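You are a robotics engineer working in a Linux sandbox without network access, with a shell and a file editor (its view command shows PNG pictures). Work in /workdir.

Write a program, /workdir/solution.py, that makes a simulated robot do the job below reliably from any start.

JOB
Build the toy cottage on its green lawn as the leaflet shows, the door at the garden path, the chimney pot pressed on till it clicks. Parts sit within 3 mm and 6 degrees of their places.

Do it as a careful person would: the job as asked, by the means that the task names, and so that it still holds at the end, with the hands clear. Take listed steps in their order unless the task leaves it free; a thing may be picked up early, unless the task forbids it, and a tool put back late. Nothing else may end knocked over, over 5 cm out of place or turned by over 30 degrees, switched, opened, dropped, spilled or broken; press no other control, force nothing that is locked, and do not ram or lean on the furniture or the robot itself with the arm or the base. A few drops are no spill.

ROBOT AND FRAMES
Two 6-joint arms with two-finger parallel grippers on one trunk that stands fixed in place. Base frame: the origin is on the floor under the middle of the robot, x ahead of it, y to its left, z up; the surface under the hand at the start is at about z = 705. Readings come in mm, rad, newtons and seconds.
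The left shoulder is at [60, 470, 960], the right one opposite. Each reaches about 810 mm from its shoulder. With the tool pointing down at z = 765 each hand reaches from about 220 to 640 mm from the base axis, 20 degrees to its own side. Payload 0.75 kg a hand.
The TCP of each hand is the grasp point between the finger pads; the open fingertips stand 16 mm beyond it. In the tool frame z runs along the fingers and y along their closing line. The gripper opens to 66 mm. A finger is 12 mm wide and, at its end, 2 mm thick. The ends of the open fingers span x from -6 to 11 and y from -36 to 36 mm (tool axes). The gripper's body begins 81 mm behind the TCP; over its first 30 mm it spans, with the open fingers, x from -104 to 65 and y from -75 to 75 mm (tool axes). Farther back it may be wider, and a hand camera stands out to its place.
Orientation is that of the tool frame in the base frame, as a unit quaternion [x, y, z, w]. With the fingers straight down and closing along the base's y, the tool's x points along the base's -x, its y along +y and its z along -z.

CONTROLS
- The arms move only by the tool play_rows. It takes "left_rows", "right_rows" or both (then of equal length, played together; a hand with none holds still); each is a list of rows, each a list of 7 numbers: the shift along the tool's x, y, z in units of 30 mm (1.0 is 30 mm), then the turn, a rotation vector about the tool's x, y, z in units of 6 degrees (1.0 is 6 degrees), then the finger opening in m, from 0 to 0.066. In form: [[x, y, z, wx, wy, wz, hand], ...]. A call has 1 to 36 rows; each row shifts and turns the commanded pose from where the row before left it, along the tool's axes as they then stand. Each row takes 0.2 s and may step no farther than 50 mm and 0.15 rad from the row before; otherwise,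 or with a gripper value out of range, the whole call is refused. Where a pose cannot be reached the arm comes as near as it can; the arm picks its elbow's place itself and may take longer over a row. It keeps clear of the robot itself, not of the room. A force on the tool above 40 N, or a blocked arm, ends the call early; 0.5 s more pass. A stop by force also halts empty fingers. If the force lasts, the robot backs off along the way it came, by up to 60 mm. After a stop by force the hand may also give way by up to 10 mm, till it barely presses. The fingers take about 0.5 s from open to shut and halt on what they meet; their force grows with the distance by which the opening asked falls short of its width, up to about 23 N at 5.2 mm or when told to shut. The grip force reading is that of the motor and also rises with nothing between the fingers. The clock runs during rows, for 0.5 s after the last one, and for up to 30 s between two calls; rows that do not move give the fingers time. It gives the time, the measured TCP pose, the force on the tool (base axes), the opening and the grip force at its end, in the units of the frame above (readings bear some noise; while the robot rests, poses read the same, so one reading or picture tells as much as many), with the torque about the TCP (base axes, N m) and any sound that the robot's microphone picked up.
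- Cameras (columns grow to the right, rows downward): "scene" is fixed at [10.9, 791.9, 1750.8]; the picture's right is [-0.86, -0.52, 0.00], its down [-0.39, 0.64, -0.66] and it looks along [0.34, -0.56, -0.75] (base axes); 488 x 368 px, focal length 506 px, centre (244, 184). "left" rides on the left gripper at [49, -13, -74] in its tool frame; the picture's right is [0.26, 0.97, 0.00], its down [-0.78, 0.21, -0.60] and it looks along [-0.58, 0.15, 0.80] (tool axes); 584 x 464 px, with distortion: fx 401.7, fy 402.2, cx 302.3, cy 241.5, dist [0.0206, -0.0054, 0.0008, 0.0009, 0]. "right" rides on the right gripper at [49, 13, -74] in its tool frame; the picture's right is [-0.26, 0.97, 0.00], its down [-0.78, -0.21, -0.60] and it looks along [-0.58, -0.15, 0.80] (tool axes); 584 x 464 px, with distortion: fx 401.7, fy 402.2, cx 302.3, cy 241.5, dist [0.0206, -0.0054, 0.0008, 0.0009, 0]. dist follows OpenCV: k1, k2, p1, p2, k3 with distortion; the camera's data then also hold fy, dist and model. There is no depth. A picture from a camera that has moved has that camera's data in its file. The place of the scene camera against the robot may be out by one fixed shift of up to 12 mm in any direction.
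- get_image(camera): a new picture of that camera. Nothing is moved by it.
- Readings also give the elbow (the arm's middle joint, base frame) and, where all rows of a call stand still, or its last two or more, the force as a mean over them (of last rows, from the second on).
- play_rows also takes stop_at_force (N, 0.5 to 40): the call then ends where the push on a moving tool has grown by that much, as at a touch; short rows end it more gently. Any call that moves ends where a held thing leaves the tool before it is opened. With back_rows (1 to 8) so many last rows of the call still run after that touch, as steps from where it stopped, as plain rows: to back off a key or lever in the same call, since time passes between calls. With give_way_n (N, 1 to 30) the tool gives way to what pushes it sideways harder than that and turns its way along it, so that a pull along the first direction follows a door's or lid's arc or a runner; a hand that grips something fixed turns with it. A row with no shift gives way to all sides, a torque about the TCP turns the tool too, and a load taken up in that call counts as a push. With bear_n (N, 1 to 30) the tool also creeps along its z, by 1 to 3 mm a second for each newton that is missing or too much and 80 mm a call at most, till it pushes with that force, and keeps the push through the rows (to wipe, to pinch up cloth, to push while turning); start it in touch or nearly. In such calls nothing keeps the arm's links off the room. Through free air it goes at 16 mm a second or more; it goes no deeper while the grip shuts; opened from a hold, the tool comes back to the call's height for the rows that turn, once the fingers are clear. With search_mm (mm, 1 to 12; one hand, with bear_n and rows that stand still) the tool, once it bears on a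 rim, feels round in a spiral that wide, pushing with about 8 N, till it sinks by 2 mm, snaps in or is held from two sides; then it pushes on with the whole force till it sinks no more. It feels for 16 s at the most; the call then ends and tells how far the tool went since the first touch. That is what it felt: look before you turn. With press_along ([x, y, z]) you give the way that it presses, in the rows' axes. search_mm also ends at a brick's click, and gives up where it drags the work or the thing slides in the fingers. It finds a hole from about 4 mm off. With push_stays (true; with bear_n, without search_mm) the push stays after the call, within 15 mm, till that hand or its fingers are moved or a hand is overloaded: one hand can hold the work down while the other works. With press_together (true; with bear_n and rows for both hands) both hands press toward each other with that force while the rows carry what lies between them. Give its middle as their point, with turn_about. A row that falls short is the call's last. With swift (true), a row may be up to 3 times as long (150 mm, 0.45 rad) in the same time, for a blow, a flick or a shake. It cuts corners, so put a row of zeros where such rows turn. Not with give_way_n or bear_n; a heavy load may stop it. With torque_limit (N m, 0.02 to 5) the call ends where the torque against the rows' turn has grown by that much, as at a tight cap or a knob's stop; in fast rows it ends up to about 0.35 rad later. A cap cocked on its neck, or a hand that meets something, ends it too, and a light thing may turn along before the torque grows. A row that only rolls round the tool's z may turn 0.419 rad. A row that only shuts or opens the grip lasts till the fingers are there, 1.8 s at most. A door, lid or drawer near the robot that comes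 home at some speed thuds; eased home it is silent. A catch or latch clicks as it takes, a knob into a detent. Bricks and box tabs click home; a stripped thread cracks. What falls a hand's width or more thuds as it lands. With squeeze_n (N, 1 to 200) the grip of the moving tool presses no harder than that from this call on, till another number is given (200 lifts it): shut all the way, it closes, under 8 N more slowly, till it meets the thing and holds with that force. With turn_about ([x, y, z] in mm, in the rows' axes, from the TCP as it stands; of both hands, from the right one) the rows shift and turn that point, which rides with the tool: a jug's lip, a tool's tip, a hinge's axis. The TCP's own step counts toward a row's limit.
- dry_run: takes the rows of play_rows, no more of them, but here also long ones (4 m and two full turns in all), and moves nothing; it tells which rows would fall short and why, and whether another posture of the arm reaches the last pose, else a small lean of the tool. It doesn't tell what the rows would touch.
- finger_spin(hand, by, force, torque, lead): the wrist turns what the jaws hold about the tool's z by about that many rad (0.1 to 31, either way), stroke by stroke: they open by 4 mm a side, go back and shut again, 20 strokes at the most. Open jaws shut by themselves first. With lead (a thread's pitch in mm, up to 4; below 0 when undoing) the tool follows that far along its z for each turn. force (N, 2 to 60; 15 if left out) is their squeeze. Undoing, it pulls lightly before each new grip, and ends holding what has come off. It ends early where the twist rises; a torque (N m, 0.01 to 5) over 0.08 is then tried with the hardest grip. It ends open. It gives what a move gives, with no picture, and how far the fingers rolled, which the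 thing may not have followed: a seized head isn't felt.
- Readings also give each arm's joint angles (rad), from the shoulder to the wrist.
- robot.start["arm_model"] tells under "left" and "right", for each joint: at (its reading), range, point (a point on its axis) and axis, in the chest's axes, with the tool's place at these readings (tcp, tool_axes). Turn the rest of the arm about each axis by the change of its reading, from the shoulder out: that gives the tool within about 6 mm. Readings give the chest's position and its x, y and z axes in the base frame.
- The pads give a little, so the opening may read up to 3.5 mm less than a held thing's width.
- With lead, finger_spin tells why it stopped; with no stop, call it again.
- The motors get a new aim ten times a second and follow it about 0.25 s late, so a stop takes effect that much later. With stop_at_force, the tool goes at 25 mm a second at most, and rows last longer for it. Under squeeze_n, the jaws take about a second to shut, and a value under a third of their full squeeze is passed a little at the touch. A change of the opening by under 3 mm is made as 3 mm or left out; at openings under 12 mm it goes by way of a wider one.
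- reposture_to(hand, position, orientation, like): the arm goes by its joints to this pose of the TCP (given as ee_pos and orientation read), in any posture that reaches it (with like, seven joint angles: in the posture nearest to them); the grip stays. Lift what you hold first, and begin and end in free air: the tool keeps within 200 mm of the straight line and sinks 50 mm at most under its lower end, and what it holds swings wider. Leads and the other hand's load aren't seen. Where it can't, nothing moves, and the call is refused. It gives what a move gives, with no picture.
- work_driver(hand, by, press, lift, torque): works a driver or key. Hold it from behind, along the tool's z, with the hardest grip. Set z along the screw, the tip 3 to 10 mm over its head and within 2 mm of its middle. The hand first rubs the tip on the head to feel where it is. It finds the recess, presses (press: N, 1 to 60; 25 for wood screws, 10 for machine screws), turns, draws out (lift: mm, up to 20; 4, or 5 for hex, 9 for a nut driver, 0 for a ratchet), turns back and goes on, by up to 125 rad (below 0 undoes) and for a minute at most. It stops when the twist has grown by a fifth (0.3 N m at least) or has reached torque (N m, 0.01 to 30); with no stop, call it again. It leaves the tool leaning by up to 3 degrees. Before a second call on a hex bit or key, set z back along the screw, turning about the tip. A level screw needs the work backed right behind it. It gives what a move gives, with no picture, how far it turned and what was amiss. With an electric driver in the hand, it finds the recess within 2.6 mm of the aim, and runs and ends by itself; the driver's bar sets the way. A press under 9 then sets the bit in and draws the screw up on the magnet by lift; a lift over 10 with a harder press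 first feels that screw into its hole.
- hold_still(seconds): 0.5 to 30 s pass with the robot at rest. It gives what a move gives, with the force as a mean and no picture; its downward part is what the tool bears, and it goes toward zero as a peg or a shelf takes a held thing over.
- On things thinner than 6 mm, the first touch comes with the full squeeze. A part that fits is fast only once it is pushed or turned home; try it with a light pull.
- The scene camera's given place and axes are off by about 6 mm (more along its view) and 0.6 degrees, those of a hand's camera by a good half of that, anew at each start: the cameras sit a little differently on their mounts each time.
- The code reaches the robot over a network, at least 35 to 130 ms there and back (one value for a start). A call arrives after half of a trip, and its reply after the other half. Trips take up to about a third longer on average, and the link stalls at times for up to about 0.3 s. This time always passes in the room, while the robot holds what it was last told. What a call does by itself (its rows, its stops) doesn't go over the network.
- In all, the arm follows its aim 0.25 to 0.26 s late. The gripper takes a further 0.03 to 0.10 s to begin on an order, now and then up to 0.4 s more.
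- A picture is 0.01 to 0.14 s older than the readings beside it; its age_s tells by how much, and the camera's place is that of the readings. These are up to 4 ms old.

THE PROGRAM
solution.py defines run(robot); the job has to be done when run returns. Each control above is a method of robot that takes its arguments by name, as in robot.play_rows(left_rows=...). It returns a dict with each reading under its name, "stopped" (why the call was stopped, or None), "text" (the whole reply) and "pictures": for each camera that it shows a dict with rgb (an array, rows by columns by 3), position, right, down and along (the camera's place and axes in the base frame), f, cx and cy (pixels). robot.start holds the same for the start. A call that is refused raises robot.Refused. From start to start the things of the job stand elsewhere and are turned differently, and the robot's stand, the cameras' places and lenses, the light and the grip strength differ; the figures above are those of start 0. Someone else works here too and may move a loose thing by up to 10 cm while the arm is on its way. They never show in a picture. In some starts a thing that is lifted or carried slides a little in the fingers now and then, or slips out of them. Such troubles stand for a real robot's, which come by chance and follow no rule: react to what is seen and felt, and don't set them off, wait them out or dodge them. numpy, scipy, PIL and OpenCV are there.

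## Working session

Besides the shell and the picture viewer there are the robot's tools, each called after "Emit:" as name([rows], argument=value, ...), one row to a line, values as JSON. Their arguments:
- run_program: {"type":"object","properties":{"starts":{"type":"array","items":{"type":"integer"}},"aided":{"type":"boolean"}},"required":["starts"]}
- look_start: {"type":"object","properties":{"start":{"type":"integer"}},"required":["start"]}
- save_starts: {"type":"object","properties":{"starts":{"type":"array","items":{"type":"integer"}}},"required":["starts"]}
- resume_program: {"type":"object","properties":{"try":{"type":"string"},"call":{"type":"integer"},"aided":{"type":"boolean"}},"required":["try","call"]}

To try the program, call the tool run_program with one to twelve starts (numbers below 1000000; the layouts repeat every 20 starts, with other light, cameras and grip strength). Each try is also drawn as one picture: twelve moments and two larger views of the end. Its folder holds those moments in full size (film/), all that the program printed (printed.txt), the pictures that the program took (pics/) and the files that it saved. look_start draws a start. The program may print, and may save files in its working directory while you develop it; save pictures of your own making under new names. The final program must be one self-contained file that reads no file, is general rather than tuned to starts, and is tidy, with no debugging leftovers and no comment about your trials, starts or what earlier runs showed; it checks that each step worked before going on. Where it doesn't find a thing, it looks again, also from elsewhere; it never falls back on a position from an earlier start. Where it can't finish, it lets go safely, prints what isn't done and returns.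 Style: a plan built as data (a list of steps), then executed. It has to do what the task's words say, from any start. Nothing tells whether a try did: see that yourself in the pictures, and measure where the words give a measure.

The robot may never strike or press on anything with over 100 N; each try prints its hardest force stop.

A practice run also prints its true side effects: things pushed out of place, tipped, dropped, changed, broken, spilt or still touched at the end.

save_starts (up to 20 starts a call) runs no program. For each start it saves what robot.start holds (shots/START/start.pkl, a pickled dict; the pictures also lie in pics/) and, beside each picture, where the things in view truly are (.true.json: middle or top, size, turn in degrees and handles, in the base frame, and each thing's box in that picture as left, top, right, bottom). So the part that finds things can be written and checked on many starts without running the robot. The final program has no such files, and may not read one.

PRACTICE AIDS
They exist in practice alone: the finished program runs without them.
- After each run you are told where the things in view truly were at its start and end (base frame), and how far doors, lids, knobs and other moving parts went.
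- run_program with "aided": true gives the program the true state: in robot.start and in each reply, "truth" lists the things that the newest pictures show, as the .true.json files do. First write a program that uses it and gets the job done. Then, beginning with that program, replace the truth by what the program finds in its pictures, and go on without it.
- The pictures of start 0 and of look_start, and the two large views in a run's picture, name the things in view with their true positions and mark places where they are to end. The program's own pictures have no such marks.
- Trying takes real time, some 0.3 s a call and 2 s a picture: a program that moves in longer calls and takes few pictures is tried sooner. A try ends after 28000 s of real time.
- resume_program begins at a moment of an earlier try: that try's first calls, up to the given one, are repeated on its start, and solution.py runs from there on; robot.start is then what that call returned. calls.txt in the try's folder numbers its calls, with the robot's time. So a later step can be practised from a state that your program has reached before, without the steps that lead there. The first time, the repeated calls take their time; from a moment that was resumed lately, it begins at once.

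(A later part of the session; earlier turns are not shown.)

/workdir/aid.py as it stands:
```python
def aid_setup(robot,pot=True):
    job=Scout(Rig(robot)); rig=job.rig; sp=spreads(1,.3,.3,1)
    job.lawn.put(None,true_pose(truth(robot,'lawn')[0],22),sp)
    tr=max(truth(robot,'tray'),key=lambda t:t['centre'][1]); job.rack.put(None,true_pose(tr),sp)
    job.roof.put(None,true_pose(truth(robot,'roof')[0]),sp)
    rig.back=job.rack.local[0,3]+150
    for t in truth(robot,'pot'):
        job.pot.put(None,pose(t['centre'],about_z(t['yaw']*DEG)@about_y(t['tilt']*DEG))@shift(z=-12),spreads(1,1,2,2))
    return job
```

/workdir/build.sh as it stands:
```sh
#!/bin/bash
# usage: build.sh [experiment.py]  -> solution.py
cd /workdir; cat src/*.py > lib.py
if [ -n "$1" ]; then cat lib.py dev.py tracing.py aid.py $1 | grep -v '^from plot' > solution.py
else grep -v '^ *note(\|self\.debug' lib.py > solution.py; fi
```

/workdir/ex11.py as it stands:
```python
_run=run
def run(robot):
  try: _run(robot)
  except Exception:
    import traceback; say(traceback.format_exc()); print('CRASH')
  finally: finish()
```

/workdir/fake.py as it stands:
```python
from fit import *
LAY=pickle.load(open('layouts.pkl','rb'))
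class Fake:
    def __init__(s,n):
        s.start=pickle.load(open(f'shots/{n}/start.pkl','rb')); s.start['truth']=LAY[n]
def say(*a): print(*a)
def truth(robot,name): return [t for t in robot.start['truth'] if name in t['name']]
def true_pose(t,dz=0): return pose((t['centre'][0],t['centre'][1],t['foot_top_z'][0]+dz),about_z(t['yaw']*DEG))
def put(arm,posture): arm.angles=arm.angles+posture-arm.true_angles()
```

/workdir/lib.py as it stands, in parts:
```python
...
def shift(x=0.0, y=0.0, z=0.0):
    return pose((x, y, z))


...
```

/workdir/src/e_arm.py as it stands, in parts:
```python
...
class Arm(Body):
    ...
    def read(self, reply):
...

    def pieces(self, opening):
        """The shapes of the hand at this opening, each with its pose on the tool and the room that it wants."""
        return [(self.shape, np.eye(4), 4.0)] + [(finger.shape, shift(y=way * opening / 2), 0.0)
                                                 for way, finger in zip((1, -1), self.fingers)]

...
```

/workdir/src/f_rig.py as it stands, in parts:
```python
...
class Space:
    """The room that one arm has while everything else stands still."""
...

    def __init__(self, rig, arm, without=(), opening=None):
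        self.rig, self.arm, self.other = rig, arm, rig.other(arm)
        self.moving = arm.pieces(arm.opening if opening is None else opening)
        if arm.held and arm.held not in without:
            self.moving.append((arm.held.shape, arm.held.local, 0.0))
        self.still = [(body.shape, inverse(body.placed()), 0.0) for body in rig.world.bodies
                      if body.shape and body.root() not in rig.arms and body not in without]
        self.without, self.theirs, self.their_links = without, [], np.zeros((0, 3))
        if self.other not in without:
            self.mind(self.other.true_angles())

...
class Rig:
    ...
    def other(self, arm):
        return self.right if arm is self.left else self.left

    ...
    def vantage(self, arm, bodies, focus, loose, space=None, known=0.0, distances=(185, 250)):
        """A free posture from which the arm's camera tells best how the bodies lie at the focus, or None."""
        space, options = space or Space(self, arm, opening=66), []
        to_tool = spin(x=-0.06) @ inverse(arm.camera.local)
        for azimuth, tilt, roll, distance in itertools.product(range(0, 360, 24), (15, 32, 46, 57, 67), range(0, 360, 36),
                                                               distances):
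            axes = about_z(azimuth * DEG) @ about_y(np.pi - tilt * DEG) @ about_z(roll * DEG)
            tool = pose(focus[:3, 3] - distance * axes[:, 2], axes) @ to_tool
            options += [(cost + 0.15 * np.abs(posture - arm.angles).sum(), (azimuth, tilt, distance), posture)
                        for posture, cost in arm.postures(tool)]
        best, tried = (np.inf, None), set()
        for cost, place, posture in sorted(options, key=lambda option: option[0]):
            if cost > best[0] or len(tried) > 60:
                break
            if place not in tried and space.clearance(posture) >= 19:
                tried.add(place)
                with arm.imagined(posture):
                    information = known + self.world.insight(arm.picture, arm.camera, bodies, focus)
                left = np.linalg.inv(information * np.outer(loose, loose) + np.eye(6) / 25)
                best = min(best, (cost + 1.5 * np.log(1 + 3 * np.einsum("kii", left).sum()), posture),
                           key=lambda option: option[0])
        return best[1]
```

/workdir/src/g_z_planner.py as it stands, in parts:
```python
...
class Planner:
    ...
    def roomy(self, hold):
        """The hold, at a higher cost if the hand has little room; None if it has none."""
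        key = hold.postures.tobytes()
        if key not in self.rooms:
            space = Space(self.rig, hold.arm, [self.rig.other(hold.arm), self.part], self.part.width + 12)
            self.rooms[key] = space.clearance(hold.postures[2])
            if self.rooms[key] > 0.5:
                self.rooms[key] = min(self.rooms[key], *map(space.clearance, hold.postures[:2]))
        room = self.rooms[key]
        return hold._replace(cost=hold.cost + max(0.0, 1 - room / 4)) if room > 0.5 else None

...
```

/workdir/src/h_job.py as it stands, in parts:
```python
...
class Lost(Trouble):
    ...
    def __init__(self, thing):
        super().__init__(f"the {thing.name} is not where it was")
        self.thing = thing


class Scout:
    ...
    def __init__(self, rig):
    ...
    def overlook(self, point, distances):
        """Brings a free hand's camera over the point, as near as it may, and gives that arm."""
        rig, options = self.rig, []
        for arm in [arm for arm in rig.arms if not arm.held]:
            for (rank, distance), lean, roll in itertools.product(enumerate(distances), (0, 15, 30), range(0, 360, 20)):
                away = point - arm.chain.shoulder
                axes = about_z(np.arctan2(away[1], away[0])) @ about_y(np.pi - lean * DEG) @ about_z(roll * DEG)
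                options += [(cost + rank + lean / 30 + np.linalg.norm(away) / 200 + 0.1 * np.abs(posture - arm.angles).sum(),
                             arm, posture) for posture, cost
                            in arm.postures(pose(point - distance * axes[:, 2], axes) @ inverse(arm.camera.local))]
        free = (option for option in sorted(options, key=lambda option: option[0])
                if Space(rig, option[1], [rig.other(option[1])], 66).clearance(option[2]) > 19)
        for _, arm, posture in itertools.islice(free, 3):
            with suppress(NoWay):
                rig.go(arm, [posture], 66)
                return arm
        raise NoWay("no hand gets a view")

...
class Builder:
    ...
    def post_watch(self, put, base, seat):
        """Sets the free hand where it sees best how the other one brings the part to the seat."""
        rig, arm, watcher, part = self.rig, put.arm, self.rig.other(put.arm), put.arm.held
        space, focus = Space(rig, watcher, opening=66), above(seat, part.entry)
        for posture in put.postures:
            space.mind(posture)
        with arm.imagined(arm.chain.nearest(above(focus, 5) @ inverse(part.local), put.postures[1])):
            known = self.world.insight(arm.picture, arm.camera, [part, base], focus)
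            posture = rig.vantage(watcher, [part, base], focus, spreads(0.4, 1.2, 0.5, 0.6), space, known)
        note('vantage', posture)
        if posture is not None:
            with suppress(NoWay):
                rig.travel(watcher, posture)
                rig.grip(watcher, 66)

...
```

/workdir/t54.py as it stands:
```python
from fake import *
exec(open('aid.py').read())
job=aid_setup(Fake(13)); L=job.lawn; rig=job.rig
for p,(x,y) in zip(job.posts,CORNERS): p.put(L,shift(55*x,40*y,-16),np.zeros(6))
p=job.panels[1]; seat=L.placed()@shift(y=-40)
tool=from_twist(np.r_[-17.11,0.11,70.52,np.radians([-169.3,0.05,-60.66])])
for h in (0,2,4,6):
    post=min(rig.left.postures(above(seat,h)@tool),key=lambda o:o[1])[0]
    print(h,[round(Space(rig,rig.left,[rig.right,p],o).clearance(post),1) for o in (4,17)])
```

```bash
cd /workdir && ./build.sh ex11.py; python3 t54.py; grep -n "yellow\|TROUBLE\|lower\|put \|pickup" runs/026_start33/trace.txt | grep -v match | cut -c1-170 | sed -n 30,90p
```

```text
215:lower [ 0.55  0.71  1.97  0.16 -0.16 -0.01] [ 2.3 -2.1  5.2]
221:pickup left 2.5 [  17.      0.     71.19   -0.   -140.     -0.  ]
226:put left 1.4 [ -17.11    0.11   70.52 -169.3     0.05  -60.66]
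247:lower [ 0.52 -0.22 -0.24  0.07 -0.24 -0.09] [-7.8 16.1  3.2]
248:lower [ 1.66 -1.1  -1.76 -0.42 -0.04  0.18] [-8.2 20.2  3.9]
249:lower [ 0.98 -0.34 -0.28 -0.22  0.08  0.08] [-3.9  6.8  4. ]
250:lower [-0.74  1.04  5.75  0.18  0.42  0.08] [-6.4 12.9  8. ]
251:lower [-1.08  2.61  5.44  0.27  0.42 -0.46] [ 1.2 -9.6 10.2]
252:TROUBLE the yellow panel is stuck
253:put left 1.1 [-17.3    0.11  70.17 169.11   0.19  61.23]
274:lower [-1.37  1.94  3.22  0.6   0.35  0.01] [ 1.9 -3.3  3.8]
275:lower [ 1.14 -1.09 -2.33 -0.26 -0.12 -0.08] [-2.   4.2  4.6]
276:lower [0.39 1.39 1.26 0.25 0.02 0.06] [-2.4  4.9  3.3]
277:lower [-0.87  1.6   5.43  0.38  0.16 -0.02] [ 1.4 -6.8  9.2]
278:lower [-0.92  1.75  5.57  0.31  0.27 -0.13] [-3.8  9.  10.2]
279:TROUBLE the yellow panel is stuck
280:put left 1.1 [-17.29   0.08  70.02 168.98   0.24  61.46]
300:lower [-0.41  1.18  1.94  0.43  0.05 -0.07] [-3.1  6.1  4.2]
301:lower [ 0.24  0.22  0.74 -0.08 -0.02 -0.06] [ 2.2 -3.5  4.1]
302:lower [ 0.23  0.27  0.32 -0.07  0.04 -0.28] [ 0.8 -5.   4.8]
303:lower [-0.72  2.15  5.07  0.18  0.11 -0.01] [-11.3  24.2   7.7]
304:lower [-1.73  2.17  5.51  0.05  0.74 -0.3 ] [  3.3 -15.8   9.4]
305:TROUBLE the yellow panel is stuck
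306:put left 1.1 [-17.22   0.08  70.1  168.97   0.25  61.48]
327:lower [-1.09  0.57  2.23  0.09  0.3  -0.2 ] [-5.1 13.3  3.1]
328:lower [ 0.33 -0.11 -0.02 -0.14 -0.01  0.11] [-0.4 -0.1  4.3]
329:lower [ 0.34 -0.23 -0.31 -0.01  0.11  0.04] [-3.5  5.9  4.4]
330:lower [-0.59  1.38  6.27  0.16  0.18 -0.04] [-10.3  20.7   8.3]
331:lower [-1.39  2.32  6.46  0.19  0.53 -0.26] [-1.3 -3.3 11.4]
332:TROUBLE the yellow panel is stuck
333:put left 1.2 [-17.31   0.1   69.9  168.37   0.21  63.11]
354:lower [ 0.13  0.72  1.2   0.42 -0.11  0.13] [-3.2  6.2  4.5]
355:lower [ 0.49  0.41 -1.    0.2  -0.05 -0.01] [ 0.4 -3.9  4.5]
356:lower [-0.03  2.28  2.42  0.25  0.13 -0.33] [-0.6  0.5  4.8]
357:lower [-1.17  1.18  6.8   0.13  0.48 -0.08] [-10.4  22.2  12. ]
358:lower [-1.47  1.79  6.82  0.16  0.51 -0.29] [-5.1 10.5 11.4]
359:TROUBLE the yellow panel is stuck
360:put left 1.2 [-17.42   0.11  69.77 167.86   0.18  64.44]
381:lower [-0.88  0.57 -1.44  0.11  0.06 -0.01] [-8.4 25.1  1.1]
382:lower [ 1.04  0.01 -0.75  0.   -0.11 -0.23] [ 0.9 -3.1  3.9]
383:lower [ 0.34 -0.11 -1.87 -0.16 -0.18 -0.06] [-9.  21.3  4.7]
384:lower [-0.47  1.62  7.27  0.29  0.19  0.01] [-7.9 16.6  9.9]
385:lower [-2.01  2.85  7.9   0.34  0.74 -0.4 ] [  0.  -11.   11.9]
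386:TROUBLE the yellow panel is stuck
387:put left 1.3 [-17.46   0.1   69.56 167.36   0.19  65.81]
408:lower [ 0.57 -0.11 -1.29  0.22 -0.23  0.29] [-6.1 14.7  3.1]
409:lower [ 0.84 -0.95 -1.72 -0.3  -0.21  0.07] [-5.4 12.5  4.2]
410:lower [ 1.39 -0.54 -1.76 -0.29 -0.23  0.14] [-8.1 21.3  5.1]
411:lower [-1.01  2.29  9.46  0.24  0.4  -0.18] [-6.2  7.4 10.7]
412:lower [-1.74  2.95  9.8   0.45  0.63 -0.13] [-3.9  1.1 13.7]
413:TROUBLE the yellow panel is stuck
414:GAVE UP the yellow panel is stuckTraceback (most recent call last):
  File "/workdir/t54.py", line 8, in <module>
    post=min(rig.left.postures(above(seat,h)@tool),key=lambda o:o[1])[0]
         ~~~^^^^^^^^^^^^^^^^^^^^^^^^^^^^^^^^^^^^^^^^^^^^^^^^^^^^^^^^^
ValueError: min() iterable argument is empty
```

```bash
cd /workdir && cp -r src old/src_d && python3 - <<'E'
import re
def sub(f,a,b,n=1):
    s=open(f).read(); assert s.count(a)>=1,(f,a); open(f,'w').write(s.replace(a,b) if n==0 else s.replace(a,b,n))
sub('src/e_arm.py','''    def pieces(self, opening):
        """The shapes of the hand at this opening, each with its pose on the tool and the room that it wants."""
        return [(self.shape, np.eye(4), 4.0)] + [(finger.shape, shift(y=way * opening / 2), 0.0)
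                                                 for way, finger in zip((1, -1), self.fingers)]''','''    def pieces(self, *openings):
        """The shapes of the hand at these openings, each with its pose on the tool and the room that it wants."""
        return [(self.shape, np.eye(4), 4.0)] + [(finger.shape, shift(y=way * opening / 2), 0.0) for opening in openings
                                                 for way, finger in zip((1, -1), self.fingers)]''')
sub('src/f_rig.py','''    def __init__(self, rig, arm, without=(), opening=None):''','''    def __init__(self, rig, arm, without=(), openings=()):''')
sub('src/f_rig.py','''arm.pieces(arm.opening if opening is None else opening)''','''arm.pieces(*(openings or [arm.opening]))''')
sub('src/f_rig.py','''Space(self, arm, opening=66)''','''Space(self, arm, openings=[66])''')
sub('src/h_job.py','''[rig.other(option[1])], 66)''','''[rig.other(option[1])], [66])''')
sub('src/h_job.py','''Space(rig, watcher, opening=66)''','''Space(rig, watcher, openings=[66])''')
sub('src/g_z_planner.py','''            space = Space(self.rig, hold.arm, [self.rig.other(hold.arm), self.part], self.part.width + 12)''','''            openings = self.part.width - 1, self.part.width + 12
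            space = Space(self.rig, hold.arm, [self.rig.other(hold.arm), self.part], openings)''')
E
./build.sh ex11.py; nproc; (python3 t22.py 0 1 2 3 4 5 6 7 8 9 > t22a.txt &  python3 t22.py 10 11 12 13 14 15 16 17 18 19 > t22b.txt; wait); cat t22a.txt t22b.txt
```

```text
2
 0 l 48/2.3 l 24/0.7 l 15/0.4 l  0/0.0 l 32/1.8 l 32/1.8 l  7/0.2 l  7/0.4 r 15/0.3 r 50/0.6 1.8s
 1 l  0/0.2 l  0/0.1 l  0/0.1 l  0/0.1 l  0/0.2 l  0/0.3 l  0/0.1 l  0/0.2 r 24/0.7 r 50/1.1 2.2s
 2 l 24/0.6 l  7/0.2 l  0/0.1 l  0/0.1 l  7/0.2 l 15/0.5 l  0/0.1 l  0/0.2 r 24/1.0 r 50/1.3 1.9s
 3 l  7/0.2 l  0/0.1 l  0/0.1 l  0/0.0 l  0/0.1 l  0/0.2 l  0/0.1 l  0/0.1 r 32/1.2 r 50/0.8 2.0s
 4 l 24/0.7 l 15/0.6 l  0/0.1 l  0/0.1 l  7/0.3 l  0/0.2 l 48/2.6>15/0.3(None) l  7/0.3 r  0/0.1 r 50/0.6 3.1s
 5 l 15/0.4 l  0/0.2 l  0/0.1 l  0/0.1 l  0/0.2 l  0/0.3 l  7/0.2 l  7/0.3 r  7/0.3 r 70/0.7 2.0s
 6 l 24/0.6 l 15/0.5 l  0/0.1 l  0/0.1 l  7/0.3 l 48/2.5>24/0.4(None) l  0/0.1 l  7/0.3 r 24/1.1 r 50/0.5 2.3s
 7 l  7/0.2 l  0/0.1 l  0/0.1 l  0/0.0 l  0/0.1 l  0/0.2 l  0/0.1 l  0/0.2 l 40/2.1 r 50/0.6 1.8s
 8 l 32/0.9 l 15/0.3 l  7/0.1 l  0/0.0 l  0/0.2 l 24/1.5 l  0/0.1 l 15/0.4 r 48/2.7 r 50/0.5 1.8s
 9 l 48/3.3>32/0.8(None) l 40/1.7 l 24/0.8 l 15/0.2 l 40/2.1 l 48/2.6>24/0.4(None) l 24/0.9 l 24/0.8 r 32/1.3 r 80/0.8 3.5s
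10 l  7/0.2 l  0/0.1 l  0/0.1 l  0/0.1 l  0/0.2 l  0/0.2 l  0/0.1 l  0/0.1 r 56/3.3 r 50/0.5 1.9s
11 r 32/1.0 l 15/0.4 l  7/0.1 l  0/0.1 l 15/0.5 l 48/2.5>24/0.4(None) l  0/0.2 l  7/0.3 r  0/0.2 r 59/0.5 4.4s
12 l 32/1.1 l 15/0.3 l 15/0.3 l  0/0.0 l  7/0.2 l  7/0.2 l 24/0.6 l 32/1.6 r 32/0.9 r 80/0.8 1.8s
13 r 40/1.4 l 24/0.7 l 24/0.5 l  7/0.1 l 15/0.3 l 32/1.9 l 15/0.3 l 48/2.6>24/0.4(None) r 15/0.3   --     2.7s
14 l 24/0.7 l 15/0.6 l  0/0.1 l  0/0.1 l  7/0.3 l 48/2.6>15/0.3(None) l  0/0.1 l  7/0.3 r  0/0.2 r 50/0.5 3.1s
15 l 24/0.6 l  7/0.2 l  0/0.1 l  0/0.1 l  7/0.2 l 15/0.4 l  0/0.1 l  0/0.2 r 40/2.0 r 80/1.3 2.0s
16 l 24/0.7 l  7/0.2 l  7/0.2 l  0/0.1 l 15/0.4 l  0/0.2 l 15/0.4 l  0/0.2 r 24/1.1 r 59/1.6 2.0s
17 l 40/1.7 l 24/0.7 l 24/0.5 l  7/0.1 l 15/0.6 l 32/1.3 l 15/0.3 l 48/2.7>24/0.5(None) r 32/0.9 r 50/0.5 2.5s
18 l  7/0.2 l  0/0.2 l  0/0.1 l  0/0.1 l  0/0.2 l  0/0.2 l  7/0.2 l  0/0.2 r 15/0.3 r 29/0.2 2.0s
19 l 24/0.6 l  7/0.2 l  0/0.1 l  0/0.1 l  7/0.3 l 15/0.6 l  0/0.1 l  0/0.2 r 24/0.6   --     1.5s
```

```bash
cd /workdir && for r in 026_start42 026_start44 026_start53; do echo "## $r"; awk '/set the pot on/,0' runs/$r/trace.txt | grep -v '^  match\|^align\|^   spot' | cut -c1-200; done | head -230
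```

```text
## 026_start42
===== set the pot on the chimney
pickup right 0.7 [-11.13   0.    15.85 163.14  -0.    76.07]
gripped 16.9 [ 0.77 -0.16  0.75  0.17  0.22  0.25]
put right 0.4 [   9.88    2.76   16.37   16.73 -127.41    8.05]
vantage [ 1.04  0.03  1.9  -0.15  0.77  0.67]
ease [-0.83  0.77 -1.29  0.53  0.31  0.28] [-12.4 -12.6   2.4]
entered [-0.64  0.53  2.79  0.51  0.51  0.25]
ease [ 0.3  -0.46  1.95 -0.28 -0.15  0.44] [6.2 4.7 6.3]
SEATED pot [np.True_, np.True_] [-0.23  0.09  1.93  0.07  0.26 -0.01] [0.27 0.26 0.35 0.59 0.62 1.24]
===== press the pot on till it clicks
bear 0.05201556651991268 [-0.7  2.  -3.2] 
bear 0.010493485737015362 [ 10.1 -12.    4.1] 
bear 0.09123465024822508 [ 1.4 -2.2  2.4] 
bear -0.04043258274521122 [ 2.2 -0.7  2.1] 
bear -0.6022229532568417 [ 3.  -3.4  7.6] 
bear -1.118569537106282 [ 3.8 -5.5  9.8] 
bear -1.2645083546452724 [-5.4  6.5  5.3] 
bear -1.2822874225169016 [ 0.3  0.4 11.5] 
bear -1.3716318498399005 [-1.7  1.7 13.7] 
bear -1.4453298011986817 [ 2.9 -7.9 19.9] 
bear -1.5214378053102564 [  8.  -10.1  25.1] 
bear -1.5238425833114206 [  8.8 -13.7  26.7] 
bear -1.568185889508186 [  9.1 -14.4  28.4] 
bear -1.6223433634925186 [ 10.3 -14.2  31.7] 
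bear -1.6606471202791226 [ 5.1 -7.3 30. ] 
bear -1.6362557245712424 [-2.1  1.7 27. ] 
bear -1.6629010141974732 [ 0.3  0.8 31.3] 
bear -1.5044102617391673 [ 0.1 -1.6 31.3] 
  call 486 play_rows stopped stopped in row 3 (left hand): the force on the tool passed its limit at 40 N (the readings are from after the stop); the commanded pose is now the measured one ['stops so 
  call 487 reposture_to stopped None ['stops so far: 1, the hardest at 40 N']
  call 488 play_rows stopped None ['stops so far: 1, the hardest at 40 N']
  call 489 play_rows stopped None ['stops so far: 1, the hardest at 40 N']
  call 490 play_rows stopped None ['stops so far: 1, the hardest at 40 N']
  call 491 reposture_to stopped None ['stops so far: 1, the hardest at 40 N']
  call 493 play_rows stopped None ['stops so far: 1, the hardest at 40 N']
  call 495 play_rows stopped None ['stops so far: 1, the hardest at 40 N']
  call 496 play_rows stopped None ['stops so far: 1, the hardest at 40 N']
  call 497 play_rows stopped None ['stops so far: 1, the hardest at 40 N']
  call 498 play_rows stopped None ['stops so far: 1, the hardest at 40 N']
  call 499 play_rows stopped None ['stops so far: 1, the hardest at 40 N']
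bear -0.18922929709208347 [ 8.9 -8.3 12.9] 
  call 500 play_rows stopped None ['stops so far: 1, the hardest at 40 N']
bear -0.3323332173374638 [ 9.5 -7.7 14.7] 
  call 501 play_rows stopped None ['stops so far: 1, the hardest at 40 N']
bear -0.2380978608894111 [ 0.4  1.1 13. ] 
  call 502 play_rows stopped None ['stops so far: 1, the hardest at 40 N']
bear -0.331303955589874 [ 6.4 -3.5 17.7] 
  call 503 play_rows stopped None ['stops so far: 1, the hardest at 40 N']
bear -0.3333675034382395 [ 1.6  0.9 16.2] 
  call 504 play_rows stopped None ['stops so far: 1, the hardest at 40 N']
bear -0.4971807701755324 [ 2.2  0.9 20.6] 
  call 505 play_rows stopped None ['stops so far: 1, the hardest at 40 N']
bear -0.4718372599088525 [-1.5  5.  20.5] 
  call 506 play_rows stopped None ['stops so far: 1, the hardest at 40 N']
bear -0.513824585196403 [ 13.  -13.   30.2] 
  call 507 play_rows stopped None ['stops so far: 1, the hardest at 40 N']
bear -0.4332233854976266 [-0.9  3.2 24.7] 
  call 508 play_rows stopped stopped in row 3 (left hand): the force on the tool passed its limit at 40 N (the readings are from after the stop); the commanded pose is now the measured one ['stops so 
  call 509 reposture_to stopped None ['stops so far: 2, the hardest at 40 N']
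  call 510 play_rows stopped None ['stops so far: 2, the hardest at 40 N']
  call 511 play_rows stopped None ['stops so far: 2, the hardest at 40 N']
  call 512 play_rows stopped None ['stops so far: 2, the hardest at 40 N']
  call 513 reposture_to stopped None ['stops so far: 2, the hardest at 40 N']
  call 515 play_rows stopped None ['stops so far: 2, the hardest at 40 N']
  call 516 play_rows stopped None ['stops so far: 2, the hardest at 40 N']
  call 518 play_rows stopped None ['stops so far: 2, the hardest at 40 N']
  call 519 play_rows stopped None ['stops so far: 2, the hardest at 40 N']
  call 520 play_rows stopped None ['stops so far: 2, the hardest at 40 N']
  call 521 play_rows stopped None ['stops so far: 2, the hardest at 40 N']
  call 522 play_rows stopped None ['stops so far: 2, the hardest at 40 N']
bear 0.054861463617157824 [ 10.2 -12.2   0.7] 
  call 523 play_rows stopped None ['stops so far: 2, the hardest at 40 N']
bear -0.672946111947681 [ 14.  -15.2   5.3] 
  call 524 play_rows stopped None ['stops so far: 2, the hardest at 40 N']
bear -0.6821200435496166 [ 3.2 -3.7  1.9] 
  call 525 play_rows stopped None ['stops so far: 2, the hardest at 40 N']
bear -0.6002848667699254 [-0.3  1.   1.2] 
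  call 526 play_rows stopped None ['stops so far: 2, the hardest at 40 N']
bear -0.5246267528596036 [-2.3  2.5  3.4] 
  call 527 play_rows stopped None ['stops so far: 2, the hardest at 40 N']
bear -1.2847248650359688 [-0.8  2.   6.8] 
  call 528 play_rows stopped None ['stops so far: 2, the hardest at 40 N']
bear -1.2896114026355008 [ 4.9 -6.3 12.4] 
  call 529 play_rows stopped None ['stops so far: 2, the hardest at 40 N']
bear -1.3679109509281488 [ 13.3 -12.5  16. ] 
  call 530 play_rows stopped None ['stops so far: 2, the hardest at 40 N']
bear -1.3679109509281488 [-1.1  0.7 12.2] 
  call 531 play_rows stopped None ['stops so far: 2, the hardest at 40 N']
bear -1.3490706578681966 [ 1.8 -3.2 15.4] 
  call 532 play_rows stopped None ['stops so far: 2, the hardest at 40 N']
bear -1.3698394589800955 [ 3.6 -3.1 18.4] 
  call 533 play_rows stopped None ['stops so far: 2, the hardest at 40 N']
bear -1.366914114684846 [ 0.2  0.9 18. ] 
  call 534 play_rows stopped None ['stops so far: 2, the hardest at 40 N']
bear -1.2609508957523303 [ 3.6 -3.  22. ] 
  call 535 play_rows stopped None ['stops so far: 2, the hardest at 40 N']
bear -1.3267361961512734 [ 0.6 -0.1 24.6] 
  call 536 play_rows stopped None ['stops so far: 2, the hardest at 40 N']
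bear -1.3772460762302217 [ 12.9 -12.4  31.1] 
  call 537 play_rows stopped None ['stops so far: 2, the hardest at 40 N']
bear -1.385007700440724 [ 8.5 -7.5 32.5] 
  call 538 play_rows stopped None ['stops so far: 2, the hardest at 40 N']
bear -1.3929379363133876 [ 3.8 -2.5 32.5] 
  call 539 play_rows stopped None ['stops so far: 2, the hardest at 40 N']
bear -1.307240930253215 [-1.9  4.2 29.1] 
  call 540 play_rows stopped None ['stops so far: 2, the hardest at 40 N']
bear -1.3133359570666698 [-0.1  1.7 34.6] 
  call 541 play_rows stopped None ['stops so far: 2, the hardest at 40 N']
  call 542 play_rows stopped None ['stops so far: 2, the hardest at 40 N']
  call 543 play_rows stopped None ['stops so far: 2, the hardest at 40 N']
GAVE UP the pot has not clicked
  call 544 reposture_to stopped None ['stops so far: 2, the hardest at 40 N']
cpu 32.910168658
## 026_start44
===== set the pot on the chimney
pickup right 0.5 [-11.13   0.    15.85 163.14  -0.    76.07]
gripped 17.1 [-0.34 -0.48 -0.61  0.24 -0.14  0.06]
put right 0.5 [ -10.31   -6.06   16.18 -145.35  -38.89  -72.07]
vantage [0.89 0.28 1.42 0.47 1.26 0.5 ]
ease [ 0.12 -0.81  2.43  0.24  0.21 -1.06] [17.6 14.3 -2.7]
entered [-0.5  -0.76  6.5   0.26  0.52 -1.14]
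ease [-0.25 -0.19  1.55  0.17  0.04 -1.21] [ 0.4 -0.1  6.6]
SEATED pot [np.True_, np.True_] [-0.23 -0.12  1.61  0.06  0.27 -0.  ] [0.28 0.26 0.44 0.57 0.66 1.24]
===== press the pot on till it clicks
bear -0.3063773573837807 [13.2 22.   2.5] 
bear -0.42381279883863954 [11.6 20.1  3.1] 
bear -0.2844989477233639 [ 2.6  4.9 -0.5] 
bear -0.43919106002920216 [1.7 5.3 1.7] 
bear -0.49631661227488166 [11.5 19.3  9.9] 
bear -0.29413647055321235 [-3.9 -5.   1.8] 
bear -0.2868482190078794 [-0.1  0.5  5.6] 
bear -0.3770657107803572 [2.  5.4 9.7] 
bear -0.46663930469924253 [-0.6  0.1 10.5] 
  call 486 play_rows stopped None ['heard: snap']
bear -1.5229483038666558 [ 8.7 16.5 18.2] snap
===== check the cottage
cpu 36.252827753
## 026_start53
===== set the pot on the chimney
pickup right 1.0 [-11.56   0.     9.77 137.89  -0.   115.7 ]
gripped 16.7 [ 1.29  0.69 -0.25 -0.23  0.23 -0.02]
put right 0.9 [  9.9    5.81   9.86  25.95 -98.25  22.15]
  REFUSED reposture_to it found no way there; nothing moved right [439. -34. 985.] [ 1.    0.37  0.    1.89  0.8  -0.6   2.6 ]
  REFUSED reposture_to it found no way there; nothing moved right [ 507. -257.  857.] [ 0.45  0.34  0.    2.07  0.5  -0.04  0.89]
  REFUSED reposture_to it found no way there; nothing moved right [ 507. -257.  857.] [ 0.45  0.34  0.    2.07  0.5  -0.04  0.89]
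by rows [-0.17  0.33  2.17 -0.37  0.25 -0.02] [-0.45  0.34  2.08 -0.5  -0.03 -0.88]
by rows, missed [ 0.   -0.   -0.   -0.09  0.    0.08]
  REFUSED reposture_to it found no way there; nothing moved right [439. -34. 985.] [ 1.    0.37  0.    1.89  0.8  -0.6   2.6 ]
  REFUSED reposture_to it found no way there; nothing moved right [ 497. -137.  919.] [ 0.72  0.35  0.    1.98  0.69 -0.32  1.7 ]
by rows [-0.45  0.34  2.08 -0.59 -0.03 -0.8 ] [-0.72  0.36  1.99 -0.69 -0.31 -1.7 ]
by rows, missed [ 0.   -0.01  0.01  0.01  0.   -0.01]
vantage [ 0.66  0.42  1.57  0.66  0.83 -1.02]
ease [ 0.5   0.31  1.29  0.09  0.13 -0.39] [-5.2 -9.4  5.9]
entered [ 0.63  0.33  4.9  -0.11 -0.15 -0.4 ]
ease [-0.06  0.7   2.74 -0.16 -0.05 -0.01] [-3.6 -4.9  6.9]
SEATED pot [np.True_, np.True_] [-0.1  -0.06  1.69 -0.21  0.07  0.04] [0.23 0.26 0.21 0.59 0.66 1.24]
===== press the pot on till it clicks
bear 0.04961354258057327 [-5.3  5.8  4.8] 
bear -0.35069047129991304 [-5.8  6.9  5.3] 
bear -0.5055719190918353 [-8.3 10.7  7.5] 
bear -1.0536618914359224 [ 2.9 -2.6 13.8] 
bear -1.2969352110203545 [-9.4 12.2 10.8] 
bear -1.3139203958164671 [-11.8  12.9  13. ] 
bear -1.3354215841600308 [ 7.  -8.3 23.5] 
bear -1.2898900697123281 [-4.7  4.7 19.9] 
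bear -1.4271251510238017 [-5.3  5.1 22.9] 
bear -1.431814471941152 [ 3.1 -3.  27.8] 
bear -1.5499331874111704 [ 2.5 -1.6 29.8] 
bear -1.6396417005113335 [-4.1  4.9 29.2] 
bear -1.6033323691885926 [-4.1  5.2 31.6] 
  call 738 play_rows stopped stopped in row 3 (left hand): the force on the tool passed its limit at 43 N (the readings are from after the stop); the commanded pose is now the measured one ['stops so 
  call 739 reposture_to stopped None ['stops so far: 1, the hardest at 43 N']
  call 740 play_rows stopped None ['stops so far: 1, the hardest at 43 N']
  call 741 play_rows stopped None ['stops so far: 1, the hardest at 43 N']
  call 742 play_rows stopped None ['stops so far: 1, the hardest at 43 N']
  call 743 reposture_to stopped None ['stops so far: 1, the hardest at 43 N']
  call 745 play_rows stopped None ['stops so far: 1, the hardest at 43 N']
  call 746 play_rows stopped None ['stops so far: 1, the hardest at 43 N']
  call 747 play_rows stopped None ['stops so far: 1, the hardest at 43 N']
  call 749 play_rows stopped None ['stops so far: 1, the hardest at 43 N']
  call 750 play_rows stopped None ['stops so far: 1, the hardest at 43 N']
  call 751 play_rows stopped None ['stops so far: 1, the hardest at 43 N']
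bear -0.3353312852276531 [-9.9 12.5  4.1] 
  call 752 play_rows stopped None ['stops so far: 1, the hardest at 43 N']
bear -0.5891461551882458 [ 2.  -1.3 11.6] 
  call 753 play_rows stopped None ['stops so far: 1, the hardest at 43 N']
bear -0.7502548024679072 [ 0.5 -0.8 13.1] 
  call 754 play_rows stopped None ['stops so far: 1, the hardest at 43 N']
bear -1.5838003435320616 [-8.  10.5 11.7] 
  call 755 play_rows stopped None ['stops so far: 1, the hardest at 43 N']
bear -1.6835391416313996 [ 7.7 -7.9 21. ] 
  call 756 play_rows stopped None ['stops so far: 1, the hardest at 43 N']
bear -1.9133575942425978 [-3.   5.5 18. ] 
  call 757 play_rows stopped None ['stops so far: 1, the hardest at 43 N']
bear -1.9153985890320655 [-3.3  4.8 19.4] 
  call 758 play_rows stopped None ['stops so far: 1, the hardest at 43 N']
bear -1.9731308198063289 [-5.8  7.3 21.3] 
  call 759 play_rows stopped None ['stops so far: 1, the hardest at 43 N']
bear -1.986193925313387 [-12.3  16.7  21.1] 
  call 760 play_rows stopped None ['stops so far: 1, the hardest at 43 N']
bear -2.078277975101969 [-12.9  16.6  22.3] 
  call 761 play_rows stopped None ['stops so far: 1, the hardest at 43 N']
bear -2.0416922568442715 [-2.6  4.  30.4] 
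  call 762 play_rows stopped stopped in row 3 (left hand): the force on the tool passed its limit at 40 N (the readings are from after the stop); the commanded pose is now the measured one ['heard: sn
  call 763 reposture_to stopped None ['stops so far: 2, the hardest at 43 N']
  call 764 play_rows stopped None ['stops so far: 2, the hardest at 43 N']
  call 765 play_rows stopped None ['stops so far: 2, the hardest at 43 N']
===== check the cottage
  call 766 reposture_to stopped None ['stops so far: 2, the hardest at 43 N']
  call 767 play_rows stopped None ['stops so far: 2, the hardest at 43 N']
  call 769 reposture_to stopped None ['stops so far: 2, the hardest at 43 N']
cpu 49.186260243999996
```

```bash
cd /workdir && for r in runs/02[345]*; do echo "## $r"; awk '/set the pot on/,0' $r/trace.txt | grep '^put\|^pickup\|TROUBLE\|snap' | grep -v "^  call" | cut -c1-140; done
```

```text
## runs/023_start20
pickup right 0.4 [-10.29   0.    17.73 169.14  -0.    61.56]
put right 0.2 [ -7.18   1.62  19.11 164.76 -21.87  55.23]
TROUBLE the pot is caught
put right 0.0 [ -6.41   1.39  19.34 166.64 -22.24  51.18]
TROUBLE the pot has not gone in
put right 0.0 [ -6.42   1.4   19.17 166.74 -22.29  51.15]
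bear -1.6166872200826674 [ 3.5  3.3 17. ] snap
## runs/023_start22
pickup right 0.6 [-11.13   0.    15.85 163.14  -0.    76.07]
put right 0.4 [  -8.86   -2.61   17.58 -155.37  -20.2   -74.43]
bear -1.6137585796366238 [ 5.3  3.1 16.2] snap
## runs/023_start23
pickup right 0.5 [ -10.75   -2.88   15.85 -156.29  -20.58  -72.88]
put right 0.4 [  11.29    6.62   15.83   33.15 -123.88   16.36]
bear -1.38063046258128 [ 0.6  2.8 16.5] snap
## runs/024_start25
## runs/024_start26
pickup right 0.8 [-11.17   2.99   9.77 129.86 -17.1  108.96]
put right 1.2 [ -2.97  11.06   7.81  88.27 -68.01  74.48]
bear -2.177693169164968 [ 6.  -5.8 22.6] snap
## runs/024_start27
pickup right 1.1 [-11.56   0.     9.77 137.89  -0.   115.7 ]
put right 1.1 [ -8.96   5.21   7.91 119.2  -31.66 102.51]
bear -1.6467264456119892 [-0.4 -2.6 16.4] snap
## runs/024_start28
pickup right 0.4 [-11.13   0.    15.85 163.14  -0.    76.07]
put right 0.4 [   7.19    7.33   15.88   50.13 -121.18   23.81]
bear -1.0929074614579122 [-1.8  0.  12.3] snap
## runs/024_start29
## runs/024_start30
pickup right 0.3 [-11.13   0.    15.85 163.14  -0.    76.07]
put right 0.3 [  -5.43   -9.71   17.58 -123.48  -71.26  -60.34]
TROUBLE the pot has not gone in
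put right 0.2 [  -5.21   -9.25   14.73 -122.89  -70.59  -60.39]
bear -1.5613166179354039 [11.5 10.9 14.1] snap
## runs/024_start31
pickup right 0.7 [-11.13   0.    15.85 163.14  -0.    76.07]
put right 0.5 [  -2.81  -11.07   15.77 -110.34  -84.54  -53.82]
bear -1.7380963542730115 [ 6.5  3.6 23.5] snap
## runs/024_start32
pickup right 0.7 [-11.17   2.99   9.77 129.86 -17.1  108.96]
put right 0.8 [-11.24   3.04   9.35 128.71 -16.9  110.15]
bear -1.6136475463374609 [-3.2 -2.6 18.2] snap
## runs/025_start33
pickup right 1.1 [-11.13   0.    15.85 163.14  -0.    76.07]
TROUBLE the pot is not where it was
pickup right 1.4 [-11.    0.   16.2   0.   90.    0. ]
put right 1.2 [  2.63  10.2   15.12  79.59  60.91 -80.6 ]
TROUBLE the pot has not gone in
put right 1.1 [ -0.12  12.05  14.56  65.66  65.62 -71.62]
## runs/025_start34
pickup right 0.6 [-10.75   2.88  15.85 156.29 -20.58  72.88]
put right 0.5 [  -6.28  -11.11   18.37 -123.72  -71.49  -60.13]
bear -1.7923215272521702 [-0.4 -6.8 18.4] snap
## runs/025_start35
pickup right 0.6 [ -5.73   0.    22.29   0.   130.     0.  ]
put right 0.5 [ -7.23   0.1   24.76  -0.38 124.7   -0.72]
TROUBLE the pot has not gone in
put right 0.3 [ -6.41   0.03  24.3   -0.86 123.15  -1.76]
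bear -4.743441679840203 [ 0.2  2.8 15.9] snap
## runs/025_start36
pickup right 0.7 [-11.63   0.    13.86 155.88  -0.    90.  ]
put right 0.6 [  3.15 -11.53  13.54 -75.84 -98.93 -44.95]
bear -1.443978989171228 [-3.7 -3.9 18.9] snap
## runs/025_start37
pickup right 0.7 [-11.17   2.99   9.77 129.86 -17.1  108.96]
put right 0.8 [  8.24   7.92   8.61  38.63 -91.93  32.97]
TROUBLE the pot has not gone in
put right 0.6 [  8.04   7.63   8.46  39.08 -92.31  32.61]
bear -1.5797987570584837 [-1.8 -3.3 17.6] snap
## runs/025_start38
pickup right 0.2 [   4.57    7.91   19.43   76.37 -132.27   20.46]
put right 0.2 [ -2.41   7.9   18.4  125.67 -96.67  33.38]
bear -1.2947467554510013 [-1.  -1.1  9.4] snap
## runs/025_start39
pickup right 0.7 [ -10.75   -2.88   15.85 -156.29  -20.58  -72.88]
put right 0.5 [-12.82  -0.22  16.86 162.24  -0.19  77.93]
bear -1.4682741346599641 [-4.  -4.8 18.2] snap
## runs/025_start41
pickup right 0.9 [-11.56   0.     9.77 137.89  -0.   115.7 ]
put right 0.7 [-11.09   3.13   9.49 127.99 -16.36 110.61]
TROUBLE the lawn is not where it was
TROUBLE no hand gets a view
put right 0.8 [-11.69   3.26  10.08 128.86 -16.28 109.46]
bear -1.375943677651776 [-3.7 -4.1 11.7] snap
## runs/025_start45
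pickup right 0.5 [-10.75   2.88  15.85 156.29 -20.58  72.88]
put right 0.5 [  -6.15  -10.56   15.2  -122.37  -70.62  -61.3 ]
bear -1.5608093461070212 [-6.5 -5.  17.2] snap
## runs/025_start49
pickup right 0.7 [ -5.73   0.    22.29   0.   130.     0.  ]
put right 0.5 [ -8.5    2.51  21.69  16.14 122.71  -8.53]
bear -3.0479981759802968 [ 4.   1.2 25. ] snap
```

```bash
cd /workdir && for r in 023_start20 024_start30 025_start33 025_start35 025_start37; do echo "## $r"; awk '/set the pot on/,/press the pot/' runs/$r/trace.txt | grep '^align\|^ease\|^entered\|TROUBLE\|^put\|SEATED\|vantage' | cut -c1-140; done; echo; for r in runs/02[345]*; do awk '/set the pot on/,/press the pot/' $r/trace.txt | grep '^entered' | tail -1; done
```

```text
## 023_start20
put right 0.2 [ -7.18   1.62  19.11 164.76 -21.87  55.23]
vantage [ 1.16  0.17  1.87 -0.48  0.58  1.03]
align 0 [0.85 0.25 5.55 0.1  0.71 0.01]
align 1 [0.36 0.55 0.9  0.14 0.26 0.1 ]
ease [ 2.52 -0.11  3.98 -0.03 -0.38 -0.21] [3.6 2.8 7.1]
TROUBLE the pot is caught
put right 0.0 [ -6.41   1.39  19.34 166.64 -22.24  51.18]
vantage [ 1.16  0.17  1.87 -0.48  0.58  1.03]
align 0 [0.02 0.45 8.06 0.25 0.64 0.23]
align 1 [0.16 0.14 0.78 0.28 0.28 0.2 ]
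ease [ 1.52  0.    2.48  0.26 -0.03  0.25] [3.2 3.5 7.4]
entered [-0.1  -0.2   6.81  0.2   1.17  0.3 ]
TROUBLE the pot has not gone in
put right 0.0 [ -6.42   1.4   19.17 166.74 -22.29  51.15]
vantage [ 1.06  0.11  1.95 -0.54  0.59  0.13]
align 0 [0.22 0.82 7.55 0.37 0.09 0.04]
align 1 [1.23 0.05 0.24 0.11 0.26 0.18]
align 2 [0.02 0.39 0.3  0.17 0.2  0.13]
ease [-0.94  0.13  0.89 -0.19  0.33 -0.18] [0.4 0.5 4.7]
entered [-0.88  0.02  5.31 -0.24  0.31 -0.2 ]
ease [ 1.03  0.62  1.7   0.17 -0.11 -0.6 ] [1.8 1.8 6.4]
SEATED pot [np.True_, np.True_] [-0.13  0.09  0.4   0.04  0.21  0.04] [0.27 0.32 0.32 0.73 0.66 1.24]
## 024_start30
put right 0.3 [  -5.43   -9.71   17.58 -123.48  -71.26  -60.34]
vantage [ 0.45  0.22  1.77  0.45  0.88 -1.95]
align 0 [0.01 0.37 7.18 0.31 0.52 0.02]
align 1 [1.12 1.13 3.54 0.28 0.12 0.12]
ease [ 0.84 -0.35  3.46 -0.06  0.14 -0.03] [3.1 1.3 6.5]
entered [ 0.79  0.15  7.01 -0.03  0.44 -0.01]
TROUBLE the pot has not gone in
put right 0.2 [  -5.21   -9.25   14.73 -122.89  -70.59  -60.39]
vantage [ 0.45  0.22  1.77  0.45  0.88 -1.95]
align 0 [0.96 1.19 5.78 0.01 0.02 0.17]
align 1 [0.38 0.36 1.36 0.03 0.25 0.13]
ease [ 0.21  0.17 -0.42  0.28  0.75 -0.03] [-4.8 -7.3  4.2]
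entered [0.18 0.34 3.42 0.17 0.86 0.02]
ease [0.91 0.3  2.3  0.13 0.52 0.01] [2.2 1.7 5.2]
SEATED pot [np.True_, np.True_] [ 0.13  0.04  0.53  0.08  0.42 -0.03] [0.27 0.2  0.29 0.54 0.63 1.24]
## 025_start33
TROUBLE the pot is not where it was
put right 1.2 [  2.63  10.2   15.12  79.59  60.91 -80.6 ]
vantage [ 0.67  0.41  1.58  0.66  0.83 -1.02]
align 0 [0.92 0.2  7.03 0.26 0.82 0.26]
align 1 [0.08 0.44 0.05 0.28 0.48 0.02]
ease [-0.07  0.02  3.02  0.19 -0.06 -0.28] [-8.1 -6.2  9.6]
entered [-0.22 -0.24  7.03  0.18 -0.24 -0.18]
TROUBLE the pot has not gone in
put right 1.1 [ -0.12  12.05  14.56  65.66  65.62 -71.62]
vantage [ 0.84  0.37  1.53  0.23  0.82 -0.15]
align 0 [0.86 0.89 6.61 0.43 0.19 0.08]
align 1 [0.78 0.36 0.23 0.25 0.82 0.42]
ease [ 0.29  0.19 -0.77  0.57  0.13 -0.15] [-11.   -6.5   6.6]
entered [ 0.13  0.37  3.41  0.62 -0.03  0.01]
ease [ 0.27 -0.16  1.74 -0.37  0.15 -0.17] [0.8 1.3 5.8]
SEATED pot [np.True_, np.True_] [ 0.04 -0.19  1.25 -0.14  0.08  0.04] [0.45 0.4  0.45 0.66 0.71 1.24]
## 025_start35
put right 0.5 [ -7.23   0.1   24.76  -0.38 124.7   -0.72]
vantage [ 0.82 -0.03  2.57 -0.34 -0.65  1.73]
align 0 [0.36 0.55 7.98 0.31 1.16 0.01]
align 1 [0.72 0.09 1.33 0.2  3.09 0.15]
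ease [ 0.52 -0.28  2.93 -0.29 -0.54 -0.66] [-13.7 -13.8   4. ]
entered [ 0.21 -0.43  6.97  0.03  2.76 -0.77]
TROUBLE the pot has not gone in
put right 0.3 [ -6.41   0.03  24.3   -0.86 123.15  -1.76]
vantage [ 0.82 -0.03  2.57 -0.34 -0.65  1.73]
align 0 [1.65 0.38 5.87 0.48 3.44 0.48]
align 1 [0.97 0.4  0.21 0.   3.73 0.06]
ease [-0.56  0.46 -0.83 -0.11 -0.35 -0.41] [-12.6 -13.1   2.5]
entered [-1.18  0.35  3.32  0.19  3.12 -0.71]
ease [ 0.84 -0.81  1.74  0.46  1.71 -0.75] [-2.  -1.4  4.9]
SEATED pot [np.True_, np.True_] [-0.13  0.22  0.52 -0.17 -0.1  -0.01] [0.34 0.4  0.27 0.69 0.72 1.24]
## 025_start37
put right 0.8 [  8.24   7.92   8.61  38.63 -91.93  32.97]
vantage [0.53 0.44 1.27 0.77 1.21 0.64]
align 0 [0.91 0.85 8.34 0.47 0.26 0.24]
align 1 [0.2  0.76 0.34 0.11 0.69 0.07]
ease [ 0.69 -1.1   3.32 -0.08 -0.14 -0.24] [3.7 4.2 4.4]
entered [ 0.01 -0.72  7.01 -0.   -0.29 -0.25]
TROUBLE the pot has not gone in
put right 0.6 [  8.04   7.63   8.46  39.08 -92.31  32.61]
vantage [0.85 0.39 1.26 0.06 1.2  0.41]
align 0 [0.53 1.54 4.77 0.3  0.3  0.17]
align 1 [0.35 1.21 0.1  0.08 0.1  0.2 ]
align 2 [1.73 0.71 0.93 0.08 0.16 0.34]
align 3 [0.23 0.57 0.83 0.34 0.01 0.01]
ease [-0.55 -1.31  0.22  0.5   0.19 -0.3 ] [-7.2 -7.8  3.5]
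entered [-0.48 -0.85  4.05  0.47 -0.12 -0.22]
ease [-0.2  -0.12  2.31  0.19  0.15  0.02] [-9.1 -9.   5.6]
SEATED pot [np.True_, np.True_] [-0.05 -0.02  0.57 -0.05 -0.05 -0.  ] [0.29 0.24 0.38 0.6  0.71 1.24]

entered [-0.88  0.02  5.31 -0.24  0.31 -0.2 ]
entered [-0.36  0.21  5.08  0.02  0.29  0.35]
entered [-0.65 -0.32  2.13 -0.34  1.15  0.22]
entered [ 0.27  0.1   4.35  0.08 -0.22  0.22]
entered [-0.25  0.17  5.19  0.08 -0.27 -0.21]
entered [-0.38 -0.08  3.93  0.04  0.5   0.27]
entered [0.18 0.34 3.42 0.17 0.86 0.02]
entered [-0.47 -0.27  5.6  -0.33 -0.06 -0.42]
entered [-0.4   0.2   2.37  0.44  0.1   0.13]
entered [ 0.13  0.37  3.41  0.62 -0.03  0.01]
entered [-0.14 -0.19  3.62 -0.29  0.28 -0.2 ]
entered [-1.18  0.35  3.32  0.19  3.12 -0.71]
entered [-0.08 -0.47  5.32  0.04 -0.14  0.07]
entered [-0.48 -0.85  4.05  0.47 -0.12 -0.22]
entered [0.1  0.44 2.81 0.   0.18 0.03]
entered [-0.47 -0.36  2.97 -0.18  0.82 -0.24]
entered [-0.51  0.04  2.74  0.25  0.38 -0.04]
entered [-0.15 -0.64  2.31  0.61  0.02 -0.1 ]
entered [-0.99  0.04  4.95  0.1   4.34  0.02]
```

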